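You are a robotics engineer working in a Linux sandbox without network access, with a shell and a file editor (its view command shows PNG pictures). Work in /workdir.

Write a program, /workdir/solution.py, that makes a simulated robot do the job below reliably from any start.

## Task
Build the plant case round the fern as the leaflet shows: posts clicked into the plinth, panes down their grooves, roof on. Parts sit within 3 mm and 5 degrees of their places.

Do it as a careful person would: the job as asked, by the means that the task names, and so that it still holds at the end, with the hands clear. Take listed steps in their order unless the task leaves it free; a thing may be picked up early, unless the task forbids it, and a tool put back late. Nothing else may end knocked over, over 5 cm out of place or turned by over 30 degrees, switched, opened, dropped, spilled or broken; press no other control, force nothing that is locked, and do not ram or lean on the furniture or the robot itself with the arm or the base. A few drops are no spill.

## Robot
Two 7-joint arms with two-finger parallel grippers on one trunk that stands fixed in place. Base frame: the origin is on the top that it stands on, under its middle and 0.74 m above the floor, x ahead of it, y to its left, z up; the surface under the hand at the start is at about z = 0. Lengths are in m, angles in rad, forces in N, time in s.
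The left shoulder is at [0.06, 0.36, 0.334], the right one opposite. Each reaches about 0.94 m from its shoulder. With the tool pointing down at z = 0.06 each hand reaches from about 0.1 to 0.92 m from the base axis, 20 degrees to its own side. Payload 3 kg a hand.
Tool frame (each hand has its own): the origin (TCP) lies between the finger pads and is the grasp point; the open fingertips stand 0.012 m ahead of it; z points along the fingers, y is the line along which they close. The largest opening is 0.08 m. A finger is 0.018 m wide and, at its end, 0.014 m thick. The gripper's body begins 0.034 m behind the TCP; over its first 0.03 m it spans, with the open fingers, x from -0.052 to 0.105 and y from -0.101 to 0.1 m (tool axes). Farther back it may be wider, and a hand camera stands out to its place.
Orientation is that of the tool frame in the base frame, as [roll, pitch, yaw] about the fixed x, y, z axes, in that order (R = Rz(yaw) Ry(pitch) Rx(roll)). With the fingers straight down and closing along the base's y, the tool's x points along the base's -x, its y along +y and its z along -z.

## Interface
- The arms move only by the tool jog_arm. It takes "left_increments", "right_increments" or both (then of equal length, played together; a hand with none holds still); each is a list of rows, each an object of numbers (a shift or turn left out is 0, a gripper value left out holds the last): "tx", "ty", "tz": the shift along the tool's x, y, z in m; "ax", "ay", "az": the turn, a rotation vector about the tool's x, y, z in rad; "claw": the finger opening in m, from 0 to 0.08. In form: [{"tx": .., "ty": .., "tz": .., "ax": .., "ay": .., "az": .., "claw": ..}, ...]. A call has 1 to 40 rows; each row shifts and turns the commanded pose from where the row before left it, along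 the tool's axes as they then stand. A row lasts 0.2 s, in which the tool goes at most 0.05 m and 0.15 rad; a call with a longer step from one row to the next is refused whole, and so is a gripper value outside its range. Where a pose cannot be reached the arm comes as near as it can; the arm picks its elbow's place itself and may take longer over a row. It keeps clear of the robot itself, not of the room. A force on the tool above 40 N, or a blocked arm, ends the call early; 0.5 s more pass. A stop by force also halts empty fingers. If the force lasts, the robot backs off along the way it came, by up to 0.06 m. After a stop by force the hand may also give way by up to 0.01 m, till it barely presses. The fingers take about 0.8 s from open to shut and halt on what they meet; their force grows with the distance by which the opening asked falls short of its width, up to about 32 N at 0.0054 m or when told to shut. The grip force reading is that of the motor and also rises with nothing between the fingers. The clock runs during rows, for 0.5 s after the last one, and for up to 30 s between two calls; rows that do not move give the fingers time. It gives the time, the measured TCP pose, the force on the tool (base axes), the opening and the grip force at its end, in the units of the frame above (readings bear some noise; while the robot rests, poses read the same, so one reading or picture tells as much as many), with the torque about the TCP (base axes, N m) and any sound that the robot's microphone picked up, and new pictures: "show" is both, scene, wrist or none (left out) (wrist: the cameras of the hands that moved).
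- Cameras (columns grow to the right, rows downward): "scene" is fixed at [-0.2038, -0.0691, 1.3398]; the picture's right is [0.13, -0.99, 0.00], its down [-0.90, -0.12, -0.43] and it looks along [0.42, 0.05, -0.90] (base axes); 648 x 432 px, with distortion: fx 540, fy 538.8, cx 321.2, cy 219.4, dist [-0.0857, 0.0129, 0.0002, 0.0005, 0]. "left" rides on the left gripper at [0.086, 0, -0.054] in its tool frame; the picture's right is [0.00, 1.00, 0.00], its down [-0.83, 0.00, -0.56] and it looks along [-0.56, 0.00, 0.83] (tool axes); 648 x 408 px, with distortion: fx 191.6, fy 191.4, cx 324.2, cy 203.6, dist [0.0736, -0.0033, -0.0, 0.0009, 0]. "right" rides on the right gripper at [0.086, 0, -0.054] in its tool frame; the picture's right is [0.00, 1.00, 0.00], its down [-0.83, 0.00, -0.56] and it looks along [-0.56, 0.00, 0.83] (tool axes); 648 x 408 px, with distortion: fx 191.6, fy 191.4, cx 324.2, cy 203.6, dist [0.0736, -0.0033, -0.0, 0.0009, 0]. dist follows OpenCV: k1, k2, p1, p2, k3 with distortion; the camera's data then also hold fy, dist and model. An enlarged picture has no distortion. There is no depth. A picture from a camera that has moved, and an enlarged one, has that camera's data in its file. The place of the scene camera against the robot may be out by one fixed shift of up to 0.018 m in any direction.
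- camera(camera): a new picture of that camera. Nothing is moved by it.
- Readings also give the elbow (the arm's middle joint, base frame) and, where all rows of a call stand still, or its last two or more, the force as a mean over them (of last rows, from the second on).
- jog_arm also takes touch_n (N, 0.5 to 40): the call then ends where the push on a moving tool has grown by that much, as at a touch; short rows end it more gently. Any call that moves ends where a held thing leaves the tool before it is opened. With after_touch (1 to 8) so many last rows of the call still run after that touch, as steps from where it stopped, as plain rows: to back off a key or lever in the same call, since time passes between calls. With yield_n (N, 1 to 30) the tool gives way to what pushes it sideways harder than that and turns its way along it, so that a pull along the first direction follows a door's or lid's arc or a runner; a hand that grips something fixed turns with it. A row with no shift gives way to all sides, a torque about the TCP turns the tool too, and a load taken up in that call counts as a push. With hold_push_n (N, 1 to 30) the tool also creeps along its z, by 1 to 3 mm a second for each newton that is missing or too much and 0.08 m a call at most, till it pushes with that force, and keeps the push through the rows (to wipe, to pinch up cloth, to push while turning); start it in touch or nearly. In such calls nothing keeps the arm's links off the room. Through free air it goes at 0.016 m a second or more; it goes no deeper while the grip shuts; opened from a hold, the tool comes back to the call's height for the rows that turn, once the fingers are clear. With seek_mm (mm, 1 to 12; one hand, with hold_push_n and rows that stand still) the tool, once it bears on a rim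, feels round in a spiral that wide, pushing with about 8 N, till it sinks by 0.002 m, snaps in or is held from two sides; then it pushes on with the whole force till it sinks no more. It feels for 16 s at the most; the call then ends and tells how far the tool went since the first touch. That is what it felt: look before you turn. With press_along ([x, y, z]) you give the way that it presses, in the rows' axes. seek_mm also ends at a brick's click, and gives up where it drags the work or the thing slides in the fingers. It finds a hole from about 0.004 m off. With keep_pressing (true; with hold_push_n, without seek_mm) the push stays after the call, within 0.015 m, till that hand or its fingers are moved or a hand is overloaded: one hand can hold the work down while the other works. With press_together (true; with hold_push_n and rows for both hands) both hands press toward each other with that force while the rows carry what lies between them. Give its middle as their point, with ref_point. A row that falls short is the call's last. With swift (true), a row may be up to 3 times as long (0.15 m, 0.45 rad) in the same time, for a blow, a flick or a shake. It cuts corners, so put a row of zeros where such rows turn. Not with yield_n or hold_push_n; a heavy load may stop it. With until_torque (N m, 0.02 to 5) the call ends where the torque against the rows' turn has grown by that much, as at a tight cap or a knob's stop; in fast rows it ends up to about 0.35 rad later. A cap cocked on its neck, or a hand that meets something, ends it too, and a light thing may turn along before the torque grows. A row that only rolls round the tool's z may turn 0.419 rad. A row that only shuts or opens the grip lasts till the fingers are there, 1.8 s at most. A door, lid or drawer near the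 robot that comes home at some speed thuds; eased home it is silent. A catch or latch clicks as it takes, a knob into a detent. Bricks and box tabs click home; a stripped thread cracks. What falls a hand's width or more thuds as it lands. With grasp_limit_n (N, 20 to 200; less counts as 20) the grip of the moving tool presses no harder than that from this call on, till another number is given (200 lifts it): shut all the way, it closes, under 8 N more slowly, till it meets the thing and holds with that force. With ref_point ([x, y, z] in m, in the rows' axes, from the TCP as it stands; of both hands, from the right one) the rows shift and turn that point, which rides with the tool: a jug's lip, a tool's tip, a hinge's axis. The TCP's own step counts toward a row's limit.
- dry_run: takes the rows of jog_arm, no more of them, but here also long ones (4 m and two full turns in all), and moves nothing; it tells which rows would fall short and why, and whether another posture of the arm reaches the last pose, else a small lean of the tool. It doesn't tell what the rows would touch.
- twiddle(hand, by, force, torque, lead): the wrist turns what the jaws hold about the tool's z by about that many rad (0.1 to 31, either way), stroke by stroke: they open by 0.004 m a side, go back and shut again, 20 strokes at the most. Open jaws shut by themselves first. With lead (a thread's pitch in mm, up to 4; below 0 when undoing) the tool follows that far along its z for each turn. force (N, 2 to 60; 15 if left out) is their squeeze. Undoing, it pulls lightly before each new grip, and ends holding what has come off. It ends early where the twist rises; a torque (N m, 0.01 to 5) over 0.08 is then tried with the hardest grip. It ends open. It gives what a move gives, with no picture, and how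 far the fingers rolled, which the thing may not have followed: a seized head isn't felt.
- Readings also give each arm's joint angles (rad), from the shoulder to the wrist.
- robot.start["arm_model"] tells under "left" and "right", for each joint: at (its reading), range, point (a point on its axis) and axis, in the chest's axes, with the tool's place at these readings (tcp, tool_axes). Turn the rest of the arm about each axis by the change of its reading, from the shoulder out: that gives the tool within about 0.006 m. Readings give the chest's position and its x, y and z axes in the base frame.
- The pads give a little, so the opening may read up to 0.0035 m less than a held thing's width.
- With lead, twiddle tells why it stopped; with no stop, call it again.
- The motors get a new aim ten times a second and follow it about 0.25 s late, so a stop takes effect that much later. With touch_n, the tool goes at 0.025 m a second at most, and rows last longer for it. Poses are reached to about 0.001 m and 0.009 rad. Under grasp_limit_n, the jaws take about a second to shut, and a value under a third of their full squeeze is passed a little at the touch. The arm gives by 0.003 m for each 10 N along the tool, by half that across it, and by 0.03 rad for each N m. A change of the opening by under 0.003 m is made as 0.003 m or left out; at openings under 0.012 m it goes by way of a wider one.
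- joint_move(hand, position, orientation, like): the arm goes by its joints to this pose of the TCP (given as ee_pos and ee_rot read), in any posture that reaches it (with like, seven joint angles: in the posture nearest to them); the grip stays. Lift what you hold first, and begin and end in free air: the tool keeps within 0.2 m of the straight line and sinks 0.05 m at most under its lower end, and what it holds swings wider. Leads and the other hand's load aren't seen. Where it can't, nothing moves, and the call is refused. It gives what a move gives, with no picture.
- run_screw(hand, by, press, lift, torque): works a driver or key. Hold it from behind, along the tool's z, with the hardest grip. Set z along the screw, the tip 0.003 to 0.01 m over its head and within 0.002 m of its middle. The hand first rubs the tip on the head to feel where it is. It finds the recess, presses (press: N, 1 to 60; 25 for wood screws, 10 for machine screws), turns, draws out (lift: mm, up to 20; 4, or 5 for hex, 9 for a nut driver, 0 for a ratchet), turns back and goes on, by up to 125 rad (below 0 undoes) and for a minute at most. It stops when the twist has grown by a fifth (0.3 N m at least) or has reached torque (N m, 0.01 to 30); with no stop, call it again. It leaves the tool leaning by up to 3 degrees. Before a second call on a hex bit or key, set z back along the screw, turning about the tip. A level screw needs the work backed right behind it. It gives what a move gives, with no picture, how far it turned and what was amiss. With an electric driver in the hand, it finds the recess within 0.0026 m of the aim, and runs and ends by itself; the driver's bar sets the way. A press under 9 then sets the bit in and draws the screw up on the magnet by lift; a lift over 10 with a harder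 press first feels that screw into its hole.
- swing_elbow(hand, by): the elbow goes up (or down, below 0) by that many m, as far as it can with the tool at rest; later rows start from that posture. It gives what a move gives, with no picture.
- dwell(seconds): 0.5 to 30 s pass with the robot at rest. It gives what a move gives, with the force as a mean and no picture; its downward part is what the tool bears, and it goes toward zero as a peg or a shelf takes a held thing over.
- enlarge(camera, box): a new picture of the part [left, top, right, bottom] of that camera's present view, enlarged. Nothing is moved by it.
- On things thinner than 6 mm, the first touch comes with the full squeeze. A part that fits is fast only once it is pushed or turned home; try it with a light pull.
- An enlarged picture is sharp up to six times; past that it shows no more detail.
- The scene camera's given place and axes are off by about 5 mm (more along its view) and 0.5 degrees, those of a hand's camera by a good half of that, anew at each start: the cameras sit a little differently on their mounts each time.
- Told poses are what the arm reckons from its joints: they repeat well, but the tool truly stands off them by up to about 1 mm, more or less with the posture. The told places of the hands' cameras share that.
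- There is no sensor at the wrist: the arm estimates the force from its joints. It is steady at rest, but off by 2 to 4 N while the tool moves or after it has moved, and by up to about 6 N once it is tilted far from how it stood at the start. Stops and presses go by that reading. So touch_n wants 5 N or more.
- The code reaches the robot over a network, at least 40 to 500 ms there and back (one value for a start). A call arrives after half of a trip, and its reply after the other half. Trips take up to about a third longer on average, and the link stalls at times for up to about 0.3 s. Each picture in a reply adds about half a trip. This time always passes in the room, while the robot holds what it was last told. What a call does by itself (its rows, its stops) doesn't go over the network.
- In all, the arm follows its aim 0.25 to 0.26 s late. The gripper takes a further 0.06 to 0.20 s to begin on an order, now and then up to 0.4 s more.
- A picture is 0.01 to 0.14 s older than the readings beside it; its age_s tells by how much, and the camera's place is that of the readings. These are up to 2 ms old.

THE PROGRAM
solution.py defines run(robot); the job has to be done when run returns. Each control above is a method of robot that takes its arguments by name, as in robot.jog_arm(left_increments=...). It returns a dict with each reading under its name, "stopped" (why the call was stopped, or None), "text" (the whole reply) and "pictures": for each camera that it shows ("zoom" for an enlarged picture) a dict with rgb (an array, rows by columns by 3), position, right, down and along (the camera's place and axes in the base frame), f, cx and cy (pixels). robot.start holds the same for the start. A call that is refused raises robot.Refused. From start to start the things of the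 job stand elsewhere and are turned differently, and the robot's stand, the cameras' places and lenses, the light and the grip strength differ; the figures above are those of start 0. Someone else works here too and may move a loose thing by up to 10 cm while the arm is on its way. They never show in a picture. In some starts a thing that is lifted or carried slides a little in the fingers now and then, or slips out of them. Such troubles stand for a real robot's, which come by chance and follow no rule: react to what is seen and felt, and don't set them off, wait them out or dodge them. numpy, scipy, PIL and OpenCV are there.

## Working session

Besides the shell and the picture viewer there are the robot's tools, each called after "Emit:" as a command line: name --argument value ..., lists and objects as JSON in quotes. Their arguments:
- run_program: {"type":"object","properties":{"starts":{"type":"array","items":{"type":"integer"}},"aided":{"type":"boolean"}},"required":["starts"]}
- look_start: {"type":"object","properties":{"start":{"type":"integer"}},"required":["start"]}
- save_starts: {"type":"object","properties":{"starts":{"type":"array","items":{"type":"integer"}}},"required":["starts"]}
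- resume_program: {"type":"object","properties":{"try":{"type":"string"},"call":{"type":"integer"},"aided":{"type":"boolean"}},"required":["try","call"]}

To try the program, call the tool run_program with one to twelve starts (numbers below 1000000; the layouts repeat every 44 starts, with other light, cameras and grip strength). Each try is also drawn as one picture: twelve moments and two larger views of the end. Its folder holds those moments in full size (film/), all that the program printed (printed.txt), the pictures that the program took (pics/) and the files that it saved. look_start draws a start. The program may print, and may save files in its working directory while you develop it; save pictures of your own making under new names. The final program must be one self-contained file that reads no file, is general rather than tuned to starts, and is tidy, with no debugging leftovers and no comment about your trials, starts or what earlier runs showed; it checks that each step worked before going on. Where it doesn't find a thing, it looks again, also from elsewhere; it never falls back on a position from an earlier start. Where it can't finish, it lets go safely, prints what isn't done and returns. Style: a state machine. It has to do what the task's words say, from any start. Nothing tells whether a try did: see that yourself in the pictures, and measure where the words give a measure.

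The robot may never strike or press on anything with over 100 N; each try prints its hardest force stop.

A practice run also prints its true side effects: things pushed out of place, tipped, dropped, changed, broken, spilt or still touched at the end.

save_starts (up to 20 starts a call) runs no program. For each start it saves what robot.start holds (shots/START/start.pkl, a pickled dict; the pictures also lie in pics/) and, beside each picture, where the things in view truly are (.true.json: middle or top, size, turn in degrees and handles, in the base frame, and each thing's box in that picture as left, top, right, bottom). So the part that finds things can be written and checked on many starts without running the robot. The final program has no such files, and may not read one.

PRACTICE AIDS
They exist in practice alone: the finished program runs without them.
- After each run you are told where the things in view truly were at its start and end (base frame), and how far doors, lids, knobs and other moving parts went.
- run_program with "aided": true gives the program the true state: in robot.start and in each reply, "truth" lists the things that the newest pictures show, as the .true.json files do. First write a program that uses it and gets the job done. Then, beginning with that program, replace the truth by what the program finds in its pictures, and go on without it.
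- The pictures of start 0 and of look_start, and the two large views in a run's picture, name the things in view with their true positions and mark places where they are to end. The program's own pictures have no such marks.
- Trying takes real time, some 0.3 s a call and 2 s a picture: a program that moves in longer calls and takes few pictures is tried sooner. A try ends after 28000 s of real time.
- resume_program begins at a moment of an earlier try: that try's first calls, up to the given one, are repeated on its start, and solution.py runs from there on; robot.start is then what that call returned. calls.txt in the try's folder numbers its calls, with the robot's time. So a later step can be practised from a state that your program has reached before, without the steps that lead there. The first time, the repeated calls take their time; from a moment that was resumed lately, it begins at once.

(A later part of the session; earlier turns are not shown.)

Emit:
run_program --starts '[3095,3100,3101,3102,3103,3104,3105,3106,3107,3108,3109,3110]' --aided true

```text
start 3095: the program ran to its end; ended at 339 s after 178 calls; force stops 0; side effects: none; picture: runs/049_start3095/film.png
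truly, at the start (base frame, m): slate plinth middle [0.32, -0.063, 0.015], turned 2.0 degrees; potted button fern middle [0.237, -0.273, 0.06], turned -17.0 degrees; long pane middle [0.489, -0.375, 0.075], turned -90.0 degrees; short pane middle [0.324, -0.375, 0.075], turned -90.0 degrees; short pane middle [0.379, -0.375, 0.075], turned -90.0 degrees; long pane middle [0.434, -0.375, 0.075], turned -90.0 degrees; hipped roof middle [0.403, 0.231, 0.047], turned -94.0 degrees; corner post middle [0.245, 0.346, 0.087], turned -94.0 degrees; corner post middle [0.241, 0.276, 0.087], turned -94.0 degrees; corner post middle [0.236, 0.206, 0.087], turned -94.0 degrees; corner post middle [0.232, 0.136, 0.087], turned -94.0 degrees; case leaflet middle [0.64, -0.07, 0.133], turned -90.0 degrees; right case parts board middle [0.37, -0.375, 0.019], turned -90.0 degrees; potted snake plant middle [0.652, 0.485, 0.289], turned 90.0 degrees; left case parts board middle [0.343, 0.235, 0.014], turned -94.0 degrees
truly, at the end (base frame, m): slate plinth middle [0.32, -0.063, 0.015], turned 2.0 degrees; potted button fern middle [0.32, -0.063, 0.073], turned -30.0 degrees; long pane middle [0.488, -0.384, 0.075], turned -90.0 degrees; short pane middle [0.323, -0.384, 0.075], turned -90.0 degrees; short pane middle [0.378, -0.384, 0.075], turned -90.0 degrees; long pane middle [0.433, -0.384, 0.075], turned -90.0 degrees; hipped roof middle [0.403, 0.231, 0.047], turned -94.0 degrees; corner post middle [0.245, 0.346, 0.087], turned -94.0 degrees; corner post middle [0.241, 0.276, 0.087], turned -94.0 degrees; corner post middle [0.236, 0.206, 0.087], turned -94.0 degrees; corner post middle [0.402, -0.121, 0.082], turned 92.0 degrees; case leaflet middle [0.64, -0.07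, 0.133], turned -90.0 degrees; right case parts board middle [0.37, -0.385, 0.019], turned -90.0 degrees; left case parts board middle [0.343, 0.235, 0.014], turned -94.0 degrees
{'kind': 'post', 'nth': 0, 'frac': 0.15895629665098554}
dropped by the test
forced drag
the post lay badly for a grip
the post has to be taken in another way
the post is laid aside for a new grip
enough
t 338.9 calls 178 cpu 66 MB 419

start 3100: the program ran to its end; ended at 249 s after 139 calls; force stops 0; side effects: none; picture: runs/049_start3100/film.png
truly, at the start (base frame, m): slate plinth middle [0.298, -0.08, 0.015], turned 31.0 degrees; potted button fern middle [0.22, -0.283, 0.06], turned -17.0 degrees; long pane middle [0.488, -0.375, 0.075], turned -90.0 degrees; short pane middle [0.323, -0.375, 0.075], turned -90.0 degrees; short pane middle [0.378, -0.375, 0.075], turned -90.0 degrees; long pane middle [0.433, -0.375, 0.075], turned -90.0 degrees; hipped roof middle [0.473, 0.273, 0.047], turned -169.0 degrees; corner post middle [0.243, 0.358, 0.087], turned -88.0 degrees; corner post middle [0.245, 0.288, 0.087], turned -88.0 degrees; corner post middle [0.247, 0.218, 0.087], turned -88.0 degrees; corner post middle [0.249, 0.148, 0.087], turned -88.0 degrees; potted snake plant middle [0.653, 0.485, 0.289], turned 90.0 degrees; case leaflet middle [0.64, -0.07, 0.133], turned -90.0 degrees; right case parts board middle [0.37, -0.375, 0.019], turned -90.0 degrees; left case parts board middle [0.351, 0.256, 0.014], turned -88.0 degrees
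truly, at the end (base frame, m): slate plinth middle [0.298, -0.08, 0.015], turned 30.0 degrees; potted button fern middle [0.297, -0.081, 0.073], turned -77.0 degrees; long pane middle [0.488, -0.375, 0.075], turned -90.0 degrees; short pane middle [0.323, -0.375, 0.075], turned -90.0 degrees; short pane middle [0.378, -0.375, 0.075], turned -90.0 degrees; long pane middle [0.433, -0.375, 0.075], turned -90.0 degrees; hipped roof middle [0.473, 0.273, 0.047], turned -169.0 degrees; corner post middle [0.243, 0.358, 0.087], turned -88.0 degrees; corner post middle [0.245, 0.288, 0.087], turned -88.0 degrees; corner post middle [0.247, 0.218, 0.087], turned -88.0 degrees; corner post middle [0.336, 0.013, 0.082], turned 30.0 degrees; left case parts board middle [0.351, 0.256, 0.014], turned -88.0 degrees; case leaflet middle [0.64, -0.07, 0.133], turned -90.0 degrees; right case parts board middle [0.37, -0.375, 0.019], turned -90.0 degrees
{'kind': 'post', 'nth': 0, 'frac': 0.11858466439910281}
dropped by the test
the post is laid aside for a new grip
enough
t 248.8 calls 139 cpu 48 MB 424

start 3101: the program ran to its end; ended at 943 s after 476 calls; force stops 0; side effects: none; picture: runs/049_start3101/film.png
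truly, at the start (base frame, m): slate plinth middle [0.382, 0.017, 0.015], turned -36.0 degrees; potted button fern middle [0.121, -0.125, 0.051], turned -82.0 degrees; long pane middle [0.489, -0.275, 0.075], turned -90.0 degrees; short pane middle [0.324, -0.275, 0.075], turned -90.0 degrees; short pane middle [0.379, -0.275, 0.075], turned -90.0 degrees; long pane middle [0.434, -0.275, 0.075], turned -90.0 degrees; hipped roof middle [0.409, 0.266, 0.047], turned 81.0 degrees; corner post middle [0.243, 0.442, 0.087], turned -87.0 degrees; corner post middle [0.246, 0.372, 0.087], turned -87.0 degrees; corner post middle [0.249, 0.302, 0.087], turned -87.0 degrees; corner post middle [0.253, 0.232, 0.087], turned -87.0 degrees; case leaflet middle [0.647, 0.031, 0.133], turned -89.0 degrees; right case parts board middle [0.37, -0.275, 0.019], turned -90.0 degrees; potted snake plant middle [0.652, 0.585, 0.289], turned 90.0 degrees; left case parts board middle [0.353, 0.341, 0.014], turned -87.0 degrees
truly, at the end (base frame, m): slate plinth middle [0.382, 0.017, 0.015], turned -36.0 degrees; potted button fern middle [0.382, 0.017, 0.073], turned -44.0 degrees; short pane middle [0.325, -0.275, 0.075], turned -90.0 degrees; short pane middle [0.38, -0.275, 0.075], turned -90.0 degrees; long pane middle [0.435, -0.275, 0.075], turned -90.0 degrees; hipped roof middle [0.409, 0.266, 0.047], turned 81.0 degrees; corner post middle [0.282, 0.017, 0.082], turned 144.0 degrees; corner post middle [0.353, 0.113, 0.082], turned -36.0 degrees; corner post middle [0.482, 0.018, 0.082], turned -37.0 degrees; corner post middle [0.411, -0.078, 0.082], turned -37.0 degrees; right case parts board middle [0.37, -0.275, 0.019], turned -90.0 degrees; case leaflet middle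 [0.647, 0.031, 0.133], turned -89.0 degrees; left case parts board middle [0.352, 0.341, 0.014], turned -87.0 degrees
truly, parts that move: brown carton right top flap turns from 90 (shut) to 0 (open) degrees: -0 at the start, -0 to -0 on the way, -0 at the end
{'kind': 'post', 'nth': 1, 'frac': 0.18109793245944983}
dropped by the test
no post is to be seen
no post is to be seen
the post does not go in
no post is to be seen
forced drag
the post lay badly for a grip
the post is laid aside for a new grip
the hand met something at the post
the post is laid aside for a new grip
enough
t 942.1 calls 476 cpu 180 MB 426

start 3102: the program ran to its end; ended at 327 s after 160 calls; force stops 0; side effects: none; picture: runs/049_start3102/film.png
truly, at the start (base frame, m): slate plinth middle [0.413, 0.018, 0.015], turned 71.0 degrees; potted button fern middle [0.073, -0.192, 0.051], turned -162.0 degrees; long pane middle [0.488, -0.275, 0.075], turned -90.0 degrees; short pane middle [0.323, -0.275, 0.075], turned -90.0 degrees; short pane middle [0.378, -0.275, 0.075], turned -90.0 degrees; long pane middle [0.433, -0.275, 0.075], turned -90.0 degrees; hipped roof middle [0.44, 0.383, 0.047], turned 62.0 degrees; corner post middle [0.262, 0.435, 0.087], turned -91.0 degrees; corner post middle [0.261, 0.365, 0.087], turned -91.0 degrees; corner post middle [0.26, 0.295, 0.087], turned -91.0 degrees; corner post middle [0.258, 0.225, 0.087], turned -91.0 degrees; case leaflet middle [0.64, 0.03, 0.133], turned -90.0 degrees; potted snake plant middle [0.653, 0.585, 0.289], turned 90.0 degrees; left case parts board middle [0.365, 0.328, 0.014], turned -91.0 degrees; right case parts board middle [0.37, -0.275, 0.019], turned -90.0 degrees; yellow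 cloth middle [0.448, 0.648, 0.025], its own corners [[0.516, 0.712, 0.001], [0.461, 0.628, 0.001], [0.366, 0.516, 0.001], [0.409, 0.741, 0.004]], 25% lying open
truly, at the end (base frame, m): slate plinth middle [0.413, 0.019, 0.015], turned 71.0 degrees; potted button fern middle [0.413, 0.018, 0.073], turned 179.0 degrees; long pane middle [0.488, -0.275, 0.075], turned -90.0 degrees; short pane middle [0.323, -0.275, 0.075], turned -90.0 degrees; short pane middle [0.378, -0.275, 0.075], turned -90.0 degrees; long pane middle [0.433, -0.275, 0.075], turned -90.0 degrees; hipped roof middle [0.442, 0.386, 0.047], turned 62.0 degrees; corner post middle [0.262, 0.435, 0.087], turned -91.0 degrees; corner post middle [0.261, 0.365, 0.087], turned -91.0 degrees; corner post middle [0.26, 0.295, 0.087], turned -91.0 degrees; corner post middle [0.383, 0.114, 0.082], turned 160.0 degrees; case leaflet middle [0.64, 0.03, 0.133], turned -90.0 degrees; left case parts board middle [0.365, 0.328, 0.014], turned -91.0 degrees; right case parts board middle [0.37, -0.275, 0.019], turned -90.0 degrees
{'kind': 'post', 'nth': 0, 'frac': 0.25176914472169437}
dropped by the test
forced drag
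the post lay badly for a grip
the post is laid aside for a new grip
enough
t 326.8 calls 160 cpu 80 MB 426

start 3103: the program ran to its end; ended at 301 s after 165 calls; force stops 0; side effects: none; picture: runs/049_start3103/film.png
truly, at the start (base frame, m): slate plinth middle [0.313, -0.075, 0.015], turned 79.0 degrees; potted button fern middle [0.25, -0.239, 0.06], turned 70.0 degrees; long pane middle [0.488, -0.375, 0.075], turned -90.0 degrees; short pane middle [0.323, -0.375, 0.075], turned -90.0 degrees; short pane middle [0.378, -0.375, 0.075], turned -90.0 degrees; long pane middle [0.433, -0.375, 0.075], turned -90.0 degrees; hipped roof middle [0.47, 0.277, 0.047], turned 79.0 degrees; corner post middle [0.241, 0.342, 0.087], turned -91.0 degrees; corner post middle [0.239, 0.272, 0.087], turned -91.0 degrees; corner post middle [0.237, 0.202, 0.087], turned -91.0 degrees; corner post middle [0.236, 0.132, 0.087], turned -91.0 degrees; case leaflet middle [0.643, -0.059, 0.133], turned -89.0 degrees; left case parts board middle [0.343, 0.234, 0.014], turned -91.0 degrees; right case parts board middle [0.37, -0.375, 0.019], turned -90.0 degrees; potted snake plant middle [0.653, 0.485, 0.289], turned 90.0 degrees
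truly, at the end (base frame, m): slate plinth middle [0.313, -0.075, 0.015], turned 79.0 degrees; potted button fern middle [0.313, -0.076, 0.073], turned 68.0 degrees; long pane middle [0.488, -0.375, 0.075], turned -90.0 degrees; short pane middle [0.323, -0.375, 0.075], turned -90.0 degrees; short pane middle [0.378, -0.375, 0.075], turned -90.0 degrees; long pane middle [0.433, -0.375, 0.075], turned -90.0 degrees; hipped roof middle [0.47, 0.277, 0.047], turned 79.0 degrees; corner post middle [0.241, 0.342, 0.087], turned -91.0 degrees; corner post middle [0.239, 0.272, 0.087], turned -91.0 degrees; corner post middle [0.237, 0.202, 0.087], turned -91.0 degrees; corner post middle [0.358, -0.165, 0.082], turned -10.0 degrees; right case parts board middle [0.37, -0.375, 0.019], turned -90.0 degrees; case leaflet middle [0.643, -0.059, 0.133], turned -89.0 degrees; left case parts board middle [0.343, 0.234, 0.014], turned -91.0 degrees
{'kind': 'post', 'nth': 0, 'frac': 0.4807272980490257}
dropped by the test
forced drag
no arm can take the post
the post is laid aside for a new grip
enough
t 300.9 calls 165 cpu 63 MB 428

start 3104: the program ran to its end; ended at 415 s after 215 calls; force stops 0; side effects: none; picture: runs/049_start3104/film.png
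truly, at the start (base frame, m): slate plinth middle [0.367, -0.039, 0.015], turned -86.0 degrees; potted button fern middle [0.066, -0.172, 0.051], turned -71.0 degrees; long pane middle [0.438, -0.325, 0.075], turned -90.0 degrees; short pane middle [0.273, -0.325, 0.075], turned -90.0 degrees; short pane middle [0.328, -0.325, 0.075], turned -90.0 degrees; long pane middle [0.383, -0.325, 0.075], turned -90.0 degrees; hipped roof middle [0.424, 0.323, 0.047], turned 146.0 degrees; corner post middle [0.215, 0.39, 0.087], turned -90.0 degrees; corner post middle [0.215, 0.32, 0.087], turned -90.0 degrees; corner post middle [0.215, 0.25, 0.087], turned -90.0 degrees; corner post middle [0.215, 0.18, 0.087], turned -90.0 degrees; case leaflet middle [0.59, -0.02, 0.133], turned -90.0 degrees; potted snake plant middle [0.603, 0.535, 0.289], turned 90.0 degrees; right case parts board middle [0.32, -0.325, 0.019], turned -90.0 degrees; left case parts board middle [0.32, 0.285, 0.014], turned -90.0 degrees
truly, at the end (base frame, m): slate plinth middle [0.368, -0.039, 0.015], turned -87.0 degrees; potted button fern middle [0.368, -0.039, 0.073], turned -8.0 degrees; long pane middle [0.438, -0.325, 0.075], turned -90.0 degrees; short pane middle [0.273, -0.325, 0.075], turned -90.0 degrees; short pane middle [0.328, -0.325, 0.075], turned -90.0 degrees; long pane middle [0.383, -0.325, 0.075], turned -90.0 degrees; hipped roof middle [0.424, 0.323, 0.047], turned 146.0 degrees; corner post middle [0.215, 0.39, 0.087], turned -90.0 degrees; corner post middle [0.313, -0.122, 0.082], turned -86.0 degrees; corner post middle [0.303, 0.037, 0.082], turned 3.0 degrees; corner post middle [0.423, 0.045, 0.082], turned -176.0 degrees; left case parts board middle [0.32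, 0.285, 0.014], turned -90.0 degrees; case leaflet middle [0.59, -0.02, 0.133], turned -90.0 degrees; right case parts board middle [0.32, -0.325, 0.019], turned -90.0 degrees
{'kind': 'post', 'nth': 1, 'frac': 0.190933481043484}
dropped by the test
the hand met something at the post
the post is laid aside for a new grip
enough
t 415.1 calls 215 cpu 100 MB 424

start 3105: the program ran to its end; ended at 302 s after 146 calls; force stops 0; side effects: none; picture: runs/049_start3105/film.png
truly, at the start (base frame, m): slate plinth middle [0.345, -0.087, 0.015], turned -159.0 degrees; potted button fern middle [0.163, -0.246, 0.051], turned -141.0 degrees; long pane middle [0.488, -0.375, 0.075], turned -90.0 degrees; short pane middle [0.323, -0.375, 0.075], turned -90.0 degrees; short pane middle [0.378, -0.375, 0.075], turned -90.0 degrees; long pane middle [0.433, -0.375, 0.075], turned -90.0 degrees; hipped roof middle [0.371, 0.334, 0.047], turned -3.0 degrees; corner post middle [0.244, 0.35, 0.087], turned -92.0 degrees; corner post middle [0.241, 0.28, 0.087], turned -92.0 degrees; corner post middle [0.238, 0.21, 0.087], turned -92.0 degrees; corner post middle [0.236, 0.14, 0.087], turned -92.0 degrees; case leaflet middle [0.647, -0.055, 0.133], turned -90.0 degrees; potted snake plant middle [0.653, 0.485, 0.289], turned 90.0 degrees; right case parts board middle [0.37, -0.375, 0.019], turned -90.0 degrees; left case parts board middle [0.344, 0.241, 0.014], turned -92.0 degrees
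truly, at the end (base frame, m): slate plinth middle [0.345, -0.088, 0.015], turned -159.0 degrees; potted button fern middle [0.345, -0.089, 0.073], turned -105.0 degrees; long pane middle [0.488, -0.375, 0.075], turned -90.0 degrees; short pane middle [0.323, -0.375, 0.075], turned -90.0 degrees; short pane middle [0.378, -0.375, 0.075], turned -90.0 degrees; long pane middle [0.433, -0.375, 0.075], turned -90.0 degrees; hipped roof middle [0.371, 0.334, 0.047], turned -3.0 degrees; corner post middle [0.244, 0.35, 0.087], turned -92.0 degrees; corner post middle [0.241, 0.28, 0.087], turned -92.0 degrees; corner post middle [0.399, -0.003, 0.082], turned -159.0 degrees; corner post middle [0.441, -0.116, 0.082], turned -160.0 degrees; case leaflet middle [0.647, -0.055, 0.133], turned -90.0 degrees; left case parts board middle [0.344, 0.241, 0.014], turned -92.0 degrees; right case parts board middle [0.37, -0.375, 0.019], turned -90.0 degrees
{'kind': 'post', 'nth': 1, 'frac': 0.3762982142458464}
dropped by the test
enough
t 300.4 calls 146 cpu 39 MB 390

start 3106: the program ran to its end; ended at 593 s after 318 calls; force stops 0; side effects: none; picture: runs/049_start3106/film.png
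truly, at the start (base frame, m): slate plinth middle [0.317, 0.107, 0.015], turned 20.0 degrees; potted button fern middle [0.233, -0.209, 0.06], turned 89.0 degrees; long pane middle [0.489, -0.225, 0.075], turned -90.0 degrees; short pane middle [0.324, -0.225, 0.075], turned -90.0 degrees; short pane middle [0.379, -0.225, 0.075], turned -90.0 degrees; long pane middle [0.434, -0.225, 0.075], turned -90.0 degrees; hipped roof middle [0.506, 0.388, 0.047], turned -4.0 degrees; corner post middle [0.265, 0.49, 0.087], turned -90.0 degrees; corner post middle [0.265, 0.42, 0.087], turned -90.0 degrees; corner post middle [0.265, 0.35, 0.087], turned -90.0 degrees; corner post middle [0.265, 0.28, 0.087], turned -90.0 degrees; case leaflet middle [0.64, 0.08, 0.133], turned -90.0 degrees; left case parts board middle [0.37, 0.385, 0.014], turned -90.0 degrees; potted snake plant middle [0.652, 0.635, 0.289], turned 90.0 degrees; right case parts board middle [0.37, -0.225, 0.019], turned -90.0 degrees; yellow cloth middle [0.447, 0.698, 0.025], its own corners [[0.515, 0.763, 0.001], [0.461, 0.678, 0.001], [0.366, 0.566, 0.001], [0.409, 0.791, 0.004]], 25% lying open
truly, at the end (base frame, m): slate plinth middle [0.317, 0.107, 0.015], turned 20.0 degrees; potted button fern middle [0.318, 0.107, 0.073], turned 17.0 degrees; long pane middle [0.489, -0.225, 0.075], turned -90.0 degrees; short pane middle [0.324, -0.225, 0.075], turned -90.0 degrees; short pane middle [0.379, -0.225, 0.075], turned -90.0 degrees; long pane middle [0.434, -0.225, 0.075], turned -90.0 degrees; hipped roof middle [0.506, 0.388, 0.047], turned -4.0 degrees; corner post middle [0.221, 0.136, 0.082], turned -70.0 degrees; corner post middle [0.262, 0.024, 0.082], turned -160.0 degrees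; corner post middle [0.412, 0.078, 0.082], turned -160.0 degrees; corner post middle [0.372, 0.191, 0.082], turned -160.0 degrees; left case parts board middle [0.37, 0.385, 0.014], turned -90.0 degrees; case leaflet middle [0.64, 0.08, 0.133], turned -90.0 degrees; right case parts board middle [0.37, -0.225, 0.019], turned -90.0 degrees
truly, parts that move: brown carton right top flap turns from 90 (shut) to 0 (open) degrees: -0 at the start, -0 to -0 on the way, -0 at the end; brown carton right wall turns from 90 (shut) to 0 (open) degrees: 2 at the start, 2 to 2 on the way, 2 at the end
{'kind': 'post', 'nth': 0, 'frac': 0.24862725820061626}
the fern is not where it was seen
dropped by the test
forced drag
no arm can take the post
the post has to be taken in another way
the left arm was stopped on its way
the post has to be taken in another way
the post has to be taken in another way
the post is laid aside for a new grip
enough
t 592.5 calls 315 cpu 147 MB 422

start 3107: the program ran to its end; ended at 309 s after 181 calls; force stops 0; side effects: none; picture: runs/049_start3107/film.png
truly, at the start (base frame, m): slate plinth middle [0.299, 0.029, 0.015], turned -58.0 degrees; potted button fern middle [0.247, -0.223, 0.06], turned 146.0 degrees; long pane middle [0.488, -0.275, 0.075], turned -90.0 degrees; short pane middle [0.323, -0.275, 0.075], turned -90.0 degrees; short pane middle [0.378, -0.275, 0.075], turned -90.0 degrees; long pane middle [0.433, -0.275, 0.075], turned -90.0 degrees; hipped roof middle [0.47, 0.366, 0.047], turned -17.0 degrees; corner post middle [0.253, 0.448, 0.087], turned -95.0 degrees; corner post middle [0.248, 0.378, 0.087], turned -95.0 degrees; corner post middle [0.242, 0.309, 0.087], turned -95.0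 degrees; corner post middle [0.237, 0.239, 0.087], turned -95.0 degrees; case leaflet middle [0.64, 0.03, 0.133], turned -90.0 degrees; potted snake plant middle [0.653, 0.585, 0.289], turned 90.0 degrees; left case parts board middle [0.35, 0.335, 0.014], turned -95.0 degrees; right case parts board middle [0.37, -0.275, 0.019], turned -90.0 degrees
truly, at the end (base frame, m): slate plinth middle [0.299, 0.029, 0.015], turned -58.0 degrees; potted button fern middle [0.298, 0.029, 0.073], turned 73.0 degrees; long pane middle [0.488, -0.275, 0.075], turned -90.0 degrees; short pane middle [0.323, -0.275, 0.075], turned -90.0 degrees; short pane middle [0.378, -0.275, 0.075], turned -90.0 degrees; long pane middle [0.433, -0.275, 0.075], turned -90.0 degrees; hipped roof middle [0.47, 0.366, 0.047], turned -17.0 degrees; corner post middle [0.392, -0.007, 0.082], turned -148.0 degrees; corner post middle [0.248, 0.378, 0.087], turned -95.0 degrees; corner post middle [0.242, 0.309, 0.087], turned -95.0 degrees; corner post middle [0.308, 0.129, 0.082], turned -148.0 degrees; case leaflet middle [0.64, 0.03, 0.133], turned -90.0 degrees; right case parts board middle [0.37, -0.275, 0.019], turned -90.0 degrees; left case parts board middle [0.35, 0.335, 0.014], turned -95.0 degrees
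{'kind': 'post', 'nth': 1, 'frac': 0.47645121065666657}
dropped by the test
the post is laid aside for a new grip
enough
t 308.8 calls 181 cpu 50 MB 417

start 3108: the program ran to its end; ended at 875 s after 421 calls; force stops 0; side effects: none; picture: runs/049_start3108/film.png
truly, at the start (base frame, m): slate plinth middle [0.381, 0.05, 0.015], turned -168.0 degrees; potted button fern middle [0.276, -0.168, 0.06], turned 72.0 degrees; long pane middle [0.489, -0.275, 0.075], turned -90.0 degrees; short pane middle [0.324, -0.275, 0.075], turned -90.0 degrees; short pane middle [0.379, -0.275, 0.075], turned -90.0 degrees; long pane middle [0.434, -0.275, 0.075], turned -90.0 degrees; hipped roof middle [0.428, 0.259, 0.047], turned 180.0 degrees; corner post middle [0.265, 0.44, 0.087], turned -90.0 degrees; corner post middle [0.265, 0.37, 0.087], turned -90.0 degrees; corner post middle [0.265, 0.3, 0.087], turned -90.0 degrees; corner post middle [0.265, 0.23, 0.087], turned -90.0 degrees; potted snake plant middle [0.652, 0.585, 0.289], turned 90.0 degrees; left case parts board middle [0.37, 0.335, 0.014], turned -90.0 degrees; case leaflet middle [0.645, 0.021, 0.133], turned -90.0 degrees; right case parts board middle [0.37, -0.275, 0.019], turned -90.0 degrees; yellow cloth middle [0.447, 0.648, 0.025], its own corners [[0.515, 0.713, 0.001], [0.461, 0.628, 0.001], [0.366, 0.516, 0.001], [0.409, 0.741, 0.004]], 25% lying open
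truly, at the end (base frame, m): slate plinth middle [0.381, 0.049, 0.015], turned -168.0 degrees; potted button fern middle [0.381, 0.05, 0.073], turned 83.0 degrees; long pane middle [0.488, -0.275, 0.075], turned -90.0 degrees; short pane middle [0.323, -0.275, 0.075], turned -90.0 degrees; short pane middle [0.378, -0.275, 0.075], turned -90.0 degrees; long pane middle [0.435, -0.275, 0.075], turned -90.0 degrees; hipped roof middle [0.428, 0.259, 0.047], turned 179.0 degrees; corner post middle [0.265, 0.44, 0.087], turned -90.0 degrees; corner post middle [0.265, 0.37, 0.087], turned -89.0 degrees; corner post middle [0.239, -0.1, 0.009], turned 90.0 degrees; corner post middle [0.472, 0.007, 0.082], turned -78.0 degrees
{'kind': 'post', 'nth': 1, 'frac': 0.11528464114629444}
dropped by the test
the post is laid aside for a new grip
the hand met something at the post
the hand met something at the post
the hand met something at the post
the post is laid aside for a new grip
the hand met something at the post
the hand met something at the post
the hand met something at the post
the hand met something at the post
the hand met something at the post
the hand met something at the post
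not done: post, post, post, long pane, long pane, short pane, short pane, roof
t 875.0 calls 420 cpu 228 MB 434

start 3109: the program ran to its end; ended at 825 s after 401 calls; force stops 0; side effects: none; picture: runs/049_start3109/film.png
truly, at the start (base frame, m): slate plinth middle [0.418, 0.094, 0.015], turned 178.0 degrees; long pane middle [0.489, -0.225, 0.075], turned -90.0 degrees; short pane middle [0.324, -0.225, 0.075], turned -90.0 degrees; short pane middle [0.379, -0.225, 0.075], turned -90.0 degrees; long pane middle [0.434, -0.225, 0.075], turned -90.0 degrees; hipped roof middle [0.395, 0.413, 0.047], turned 35.0 degrees; corner post middle [0.255, 0.499, 0.087], turned -92.0 degrees; corner post middle [0.252, 0.429, 0.087], turned -92.0 degrees; corner post middle [0.249, 0.359, 0.087], turned -92.0 degrees; corner post middle [0.246, 0.289, 0.087], turned -92.0 degrees; case leaflet middle [0.64, 0.08, 0.133], turned -90.0 degrees; left case parts board middle [0.355, 0.389, 0.014], turned -92.0 degrees; right case parts board middle [0.37, -0.225, 0.019], turned -90.0 degrees; potted snake plant middle [0.652, 0.635, 0.289], turned 90.0 degrees
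truly, at the end (base frame, m): slate plinth middle [0.418, 0.094, 0.015], turned 178.0 degrees; potted button fern middle [0.418, 0.094, 0.073], turned -106.0 degrees; long pane middle [0.489, -0.225, 0.075], turned -90.0 degrees; short pane middle [0.324, -0.225, 0.075], turned -90.0 degrees; short pane middle [0.379, -0.225, 0.075], turned -90.0 degrees; long pane middle [0.434, -0.225, 0.075], turned -90.0 degrees; hipped roof middle [0.396, 0.413, 0.047], turned 35.0 degrees; corner post middle [0.496, 0.031, 0.082], turned -2.0 degrees; corner post middle [0.5, 0.151, 0.082], turned -2.0 degrees; corner post middle [0.336, 0.036, 0.082], turned 178.0 degrees; corner post middle [0.34, 0.156, 0.082], turned -92.0 degrees; case leaflet middle [0.64, 0.08, 0.133], turned -90.0 degrees; left case parts board middle [0.355, 0.389, 0.014], turned -92.0 degrees; right case parts board middle [0.37, -0.225, 0.019], turned -90.0 degrees
{'kind': 'post', 'nth': 1, 'frac': 0.13775210255487813}
dropped by the test
forced drag
no arm can take the post
no post is to be seen
no post is to be seen
no post is to be seen
no post is to be seen
the post has to be taken in another way
the post lay badly for a grip
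the post lay badly for a grip
the post is laid aside for a new grip
the post has to be taken in another way
the post cannot be brought to a seat
enough
t 824.1 calls 401 cpu 209 MB 438

start 3110: the program ran to its end; ended at 389 s after 201 calls; force stops 0; side effects: none; picture: runs/049_start3110/film.png
truly, at the start (base frame, m): slate plinth middle [0.31, -0.066, 0.015], turned -161.0 degrees; potted button fern middle [0.088, -0.224, 0.051], turned -24.0 degrees; long pane middle [0.438, -0.375, 0.075], turned -90.0 degrees; short pane middle [0.273, -0.375, 0.075], turned -90.0 degrees; short pane middle [0.328, -0.375, 0.075], turned -90.0 degrees; long pane middle [0.383, -0.375, 0.075], turned -90.0 degrees; hipped roof middle [0.437, 0.29, 0.047], turned 97.0 degrees; corner post middle [0.215, 0.34, 0.087], turned -90.0 degrees; corner post middle [0.215, 0.27, 0.087], turned -90.0 degrees; corner post middle [0.215, 0.2, 0.087], turned -90.0 degrees; corner post middle [0.215, 0.13, 0.087], turned -90.0 degrees; case leaflet middle [0.59, -0.07, 0.133], turned -90.0 degrees; potted snake plant middle [0.603, 0.485, 0.289], turned 90.0 degrees; left case parts board middle [0.32, 0.235, 0.014], turned -90.0 degrees; right case parts board middle [0.32, -0.375, 0.019], turned -90.0 degrees
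truly, at the end (base frame, m): slate plinth middle [0.31, -0.066, 0.015], turned -161.0 degrees; potted button fern middle [0.311, -0.067, 0.073], turned -19.0 degrees; short pane middle [0.273, -0.375, 0.075], turned -90.0 degrees; short pane middle [0.328, -0.375, 0.075], turned -90.0 degrees; hipped roof middle [0.438, 0.29, 0.047], turned 97.0 degrees; corner post middle [0.215, 0.34, 0.087], turned -90.0 degrees; corner post middle [0.215, 0.27, 0.087], turned -90.0 degrees; corner post middle [0.254, -0.149, 0.082], turned 19.0 degrees; corner post middle [0.405, -0.097, 0.082], turned -71.0 degrees; right case parts board middle [0.32, -0.375, 0.019], turned -90.0 degrees; case leaflet middle [0.59, -0.07, 0.133], turned -90.0 degrees; left case parts board middle [0.32, 0.235, 0.014], turned -90.0 degrees
{'kind': 'post', 'nth': 1, 'frac': 0.2932112614994874}
the fern did not come up
dropped by the test
the post is laid aside for a new grip
enough
t 388.4 calls 199 cpu 60 MB 404
```

```bash
cd /workdir; grep -n "sight <post\|truth corner\|# plan\|!!\| take \|found.*post" runs/049_start3108/log.txt | awk -F: '$1>230' | cut -c1-230 | head -90
```

```text
243:  # found 0.8567 <post [264.5 440.4  10.6] rot [-0.19 -0.02  2.56] sup 0.49/0>
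244:    truth corner post [0.265, 0.44, 0.087] yaw -90.0 tilt 0 mine-true [-0.5  0.6 -1.4] yaw 2.6 tilt 0.2
245:  # found 0.7984 <post [264.2 370.6  10.5] rot [ 0.   -0.05  3.8 ] sup 0.46/0>
246:    truth corner post [0.265, 0.37, 0.087] yaw -89.0 tilt 0 mine-true [-0.9  0.6 -1.5] yaw 3.8 tilt 0.1
247:  # found 0.4374 <post [231.2 594.7  10. ] rot [-0.02  0.58  0.45] sup 0.07/0>
248:    truth corner post [0.265, 0.44, 0.087] yaw -90.0 tilt 0 mine-true [-33.  154.7  -2. ] yaw 0.5 tilt 0.6
249:  # found 0.4035 <post [ 384.2 -224.9    9.8] rot [  0.13  -0.47 -31.49] sup 0.28/0>
250:    truth corner post [0.472, 0.007, 0.082] yaw -78.0 tilt 0 mine-true [ -88.4 -231.7    2.8] yaw -31.5 tilt 0.5
275:  # found 0.5871 <post [336.6 265.1  33.4] rot [177.77  89.16 -38.46] sup 0.34/0>
276:    truth corner post [0.277, 0.309, 0.036] yaw -126.0 tilt 90 mine-true [-0.9  0.4 -3.7] yaw -38.5 tilt 90.8
277:  # found 0.5821 <post [538.1 192.2   8.9] rot [ 85.71  89.87 -95.03] sup 0.27/0>
278:    truth corner post [0.472, 0.007, 0.082] yaw -78.0 tilt 0 mine-true [ -8.9 186.2 -73.1] yaw -95.0 tilt 90.0
279:  # found 0.5684 <post [430.  340.7   9. ] rot [ 87.88 -89.98 -68.82] sup 0.07/0>
280:    truth corner post [0.277, 0.309, 0.036] yaw -126.0 tilt 90 mine-true [ 82.1   7.2 -27. ] yaw -68.8 tilt 90.0
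281:  # found 0.5667 <post [516.9 183.5   8.9] rot [-64.05  89.89  26.95] sup 0.23/0>
282:    truth corner post [0.277, 0.309, 0.036] yaw -126.0 tilt 90 mine-true [238.6 -50.5 -27.1] yaw 27.0 tilt 90.0
283:  # found 0.5445 <post [583.5 188.8   9. ] rot [  56.94   89.97 -125.11] sup 0.20/0>
284:    truth corner post [0.472, 0.007, 0.082] yaw -78.0 tilt 0 mine-true [ 36.6 184.5 -73. ] yaw -125.1 tilt 90.0
285:  # found 0.5288 <post [364.6 171.9  17.8] rot [-89.89  89.96  24.89] sup 0.10/0>
286:    truth corner post [0.277, 0.309, 0.036] yaw -126.0 tilt 90 mine-true [ 56.1 -69.  -18.2] yaw 24.9 tilt 90.0
287:  # found 0.5210 <post [447.6 343.3   9.8] rot [179.69 -81.4  -21.21] sup 0.04/0>
288:    truth corner post [0.277, 0.309, 0.036] yaw -126.0 tilt 90 mine-true [239.6   7.1 -37.4] yaw -21.2 tilt 98.6
289:  # found 0.5204 <post [483.5 194.   15.1] rot [-172.74  -88.36  172.52] sup 0.31/0>
290:    truth corner post [0.277, 0.309, 0.036] yaw -126.0 tilt 90 mine-true [ 131.5 -114.7  -23.1] yaw 172.5 tilt 91.6
291:  # found 0.5146 <post [535.2 192.1  15.5] rot [-169.74  -88.6   168.99] sup 0.26/0>
292:    truth corner post [0.472, 0.007, 0.082] yaw -78.0 tilt 0 mine-true [-11.7 186.1 -68.3] yaw 169.0 tilt 91.4
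293:  # found 0.5119 <post [443.6 114.5  -2.3] rot [-0.09 77.85 59.11] sup 0.06/0>
294:    truth corner post [0.472, 0.007, 0.082] yaw -78.0 tilt 0 mine-true [  9.2 170.5 -68.5] yaw 59.1 tilt 77.8
295:  # plan post right 9.9699 [-11.   0.  28.] rot [-0. 90.  0.]
302:  # sight <post [338.1 264.2  39.5] rot [180.    89.22 -36.17] sup 0.45/0>
303:    truth corner post [0.277, 0.309, 0.036] yaw -126.0 tilt 90 mine-true [ 0.5 -0.5  2.4] yaw -36.2 tilt 90.8
306:  # sight <post [336.6 264.9  36.3] rot [-180.     89.92  -36.18] sup 0.47/0>
307:    truth corner post [0.277, 0.309, 0.036] yaw -126.0 tilt 90 mine-true [-0.9  0.2  0.2] yaw -36.2 tilt 90.1
309:126 take jog right t 227.8 [0.3134, 0.2815, 0.0468] [-3.138, -0.003, -0.628] F [0.0, 0.7, 0.4] o 0.0399 {'touch_n': 8, 'e': '-0.6 0.1 -0.5'}  
310:127 take jog right t 228.9 [0.3134, 0.2814, 0.0468] [-3.138, -0.003, -0.628] F [0.0, 0.6, 0.6] o 0.0174 {'e': '-0.6 -0.0 -0.5'}  
311:128 take jog right t 230.3 [0.3141, 0.2814, 0.0965] [3.138, -0.002, -0.628] F [0.5, -0.3, -1.8] o 0.0174 {'e': '0.1 -0.0 -0.8'}  
312:  # plan post right 10.8223 [ -7.8   0.  126. ] rot [180.  45. 180.]
323:!! the post is laid aside for a new grip
324:  # plan post right 10.9139 [ -7.8   0.  126. ] rot [180.  45. 180.]
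332:  # sight <post [113.5 -99.4   9.6] rot [ 0.23 90.    0.  ] sup 0.65/0>
333:    truth corner post [0.189, -0.1, 0.009] yaw 90.0 tilt 90 mine-true [-0.5  0.3  0.6] yaw -90.2 tilt 90.0
335:146 take jog right t 269.7 [0.24, -0.1, 0.024] [3.14, -0.782, 3.138] F [-1.6, 0.3, 1.4] o 0.0402 {'touch_n': 8, 'e': '0.5 -0.1 6.6'} stopped in row 8 (right hand): the force on the tool changed by as much as was asked 
336:147 take jog right t 270.7 [0.24, -0.1, 0.024] [3.14, -0.782, 3.138] F [-2.4, -0.1, 0.4] o 0.0402 {'touch_n': 8, 'e': '0.5 -0.1 6.6'} stopped in row 1 (right hand): the force on the tool changed by as much as was asked 
337:!! the hand met something at the post
367:  # found 0.8839 <post [264.6 370.6  10.4] rot [-0.26 -0.13  2.48] sup 0.43/0>
368:    truth corner post [0.265, 0.37, 0.087] yaw -89.0 tilt 0 mine-true [-0.6  1.  -1.6] yaw 2.5 tilt 0.3
369:  # found 0.8583 <post [265.  440.4  11.1] rot [-0.16 -0.24  1.  ] sup 0.53/0>
370:    truth corner post [0.265, 0.44, 0.087] yaw -90.0 tilt 0 mine-true [-0.3  0.6 -0.9] yaw 1.0 tilt 0.3
371:  # found 0.4409 <post [ 79.1 504.9  10.2] rot [-0.03  0.02 27.65] sup 0.03/0>
372:    truth corner post [0.265, 0.44, 0.087] yaw -90.0 tilt 0 mine-true [-185.9   64.9   -1.8] yaw 27.6 tilt 0.0
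373:  # found 0.4380 <post [226.6 588.1  10. ] rot [-0.    0.16  0.44] sup 0.04/0>
374:    truth corner post [0.265, 0.44, 0.087] yaw -90.0 tilt 0 mine-true [-38.2 148.1  -2. ] yaw 0.4 tilt 0.2
375:  # found 0.4213 <post [  82.9 -443.5    9.9] rot [ -0.01  -0.02 -41.22] sup 0.17/0>
376:    truth corner post [0.189, -0.1, 0.009] yaw 90.0 tilt 90 mine-true [-106.1 -343.5   75.9] yaw -41.2 tilt 0.0
401:  # found 0.8222 <post [112.3 -99.8   9.4] rot [172.27 -89.77   8.01] sup 0.42/0>
402:    truth corner post [0.189, -0.1, 0.009] yaw 90.0 tilt 90 mine-true [-1.7  0.6  0.1] yaw 8.0 tilt 90.2
403:  # found 0.6508 <post [ 115.2 -100.4   16.6] rot [49.78 89.75 50.13] sup 0.44/0>
404:    truth corner post [0.189, -0.1, 0.009] yaw 90.0 tilt 90 mine-true [1.2 0.  7.8] yaw 50.1 tilt 89.8
405:  # found 0.6253 <post [112.5 -99.8   9.1] rot [  0.44 -89.72 179.8 ] sup 0.42/0>
406:    truth corner post [0.189, -0.1, 0.009] yaw 90.0 tilt 90 mine-true [-1.5  0.6  0.5] yaw 179.8 tilt 89.7
407:  # found 0.5785 <post [516.7 333.2   8.9] rot [-117.11  -89.85 -153.98] sup 0.23/0>
408:    truth corner post [0.472, 0.007, 0.082] yaw -78.0 tilt 0 mine-true [ 43.3 251.2 -73.2] yaw -154.0 tilt 90.1
409:  # found 0.5639 <post [563.  193.6   8.9] rot [119.9   89.93 -60.04] sup 0.24/0>
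410:    truth corner post [0.472, 0.007, 0.082] yaw -78.0 tilt 0 mine-true [ 16.  186.5 -73.1] yaw -60.0 tilt 90.0
411:  # found 0.5406 <post [507.5 193.1   9.1] rot [-116.74  -89.81  116.51] sup 0.22/0>
412:    truth corner post [0.472, 0.007, 0.082] yaw -78.0 tilt 0 mine-true [-39.5 186.4 -73. ] yaw 116.5 tilt 90.1
413:  # found 0.5318 <post [ 242.  -100.9    9.1] rot [ 117.41  -89.94 -118.13] sup 0.28/0>
414:    truth corner post [0.189, -0.1, 0.009] yaw 90.0 tilt 90 mine-true [-22.    0.    0.1] yaw -118.1 tilt 90.0
415:  # found 0.5294 <post [ 219.6 -100.7    9.3] rot [-59.78 -89.95  59.5 ] sup 0.23/0>
416:    truth corner post [0.189, -0.1, 0.009] yaw 90.0 tilt 90 mine-true [-44.4  -0.4   0.3] yaw 59.5 tilt 90.0
417:  # found 0.5277 <post [546.8 237.   18.1] rot [-155.14  -89.97 -174.05] sup 0.05/0>
418:    truth corner post [0.472, 0.007, 0.082] yaw -78.0 tilt 0 mine-true [ 10.4 191.6 -64. ] yaw -174.1 tilt 90.0
419:  # found 0.5230 <post [487.9 193.1   9. ] rot [-130.07  -89.82  129.87] sup 0.23/0>
420:    truth corner post [0.472, 0.007, 0.082] yaw -78.0 tilt 0 mine-true [-59.1 186.4 -73.2] yaw 129.9 tilt 90.1
421:  # plan post left 10.9581 [ -7.8   0.  126. ] rot [180.  45. 180.]
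431:  # sight <post [113.6 -99.2   9.7] rot [ 0.17 90.    0.  ] sup 0.66/0>
432:    truth corner post [0.189, -0.1, 0.009] yaw 90.0 tilt 90 mine-true [-0.4  0.6  0.7] yaw 89.8 tilt 90.0
434:179 take jog left t 339.9 [0.2402, -0.1001, 0.024] [-3.135, -0.787, 3.14] F [-3.0, 0.4, 2.8] o 0.0399 {'touch_n': 8, 'e': '0.6 -0.5 6.4'} stopped in row 8 (left hand): the force on the tool changed by as much as was asked 
435:180 take jog left t 340.9 [0.2399, -0.0996, 0.0239] [-3.135, -0.785, 3.138] F [-2.0, 0.3, 3.3] o 0.0402 {'touch_n': 8, 'e': '0.3 -0.0 6.3'} stopped in row 1 (left hand): the force on the tool changed by as much as was asked 
436:!! the hand met something at the post
463:  # found 0.9048 <post [264.8 369.2  10.9] rot [-0.23 -0.15 -2.75] sup 0.41/0>
464:    truth corner post [0.265, 0.37, 0.087] yaw -89.0 tilt 0 mine-true [-0.4 -0.5 -1.1] yaw -2.8 tilt 0.3
465:  # found 0.8650 <post [264.4 440.9  10.9] rot [ 0.04 -0.11 -1.7 ] sup 0.45/0>
466:    truth corner post [0.265, 0.44, 0.087] yaw -90.0 tilt 0 mine-true [-0.7  0.8 -1.1] yaw -1.7 tilt 0.1
467:  # found 0.4461 <post [ 434.6 -341.     9.9] rot [-0.03 -0.24 31.45] sup 0.23/0>
468:    truth corner post [0.472, 0.007, 0.082] yaw -78.0 tilt 0 mine-true [ -37.7 -348.2    2.9] yaw 31.5 tilt 0.2
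469:  # found 0.4288 <post [ 375.2 -230.1    9.8] rot [-0.1  -0.07 -5.75] sup 0.28/0>
470:    truth corner post [0.189, -0.1, 0.009] yaw 90.0 tilt 90 mine-true [ 186.1 -130.    75.8] yaw -5.8 tilt 0.1
471:  # found 0.4253 <post [ 325.3 -229.7   10.2] rot [-0.07 -0.1  -4.01] sup 0.18/0>
472:    truth corner post [0.189, -0.1, 0.009] yaw 90.0 tilt 90 mine-true [ 136.2 -129.6   76.2] yaw -4.0 tilt 0.1
```

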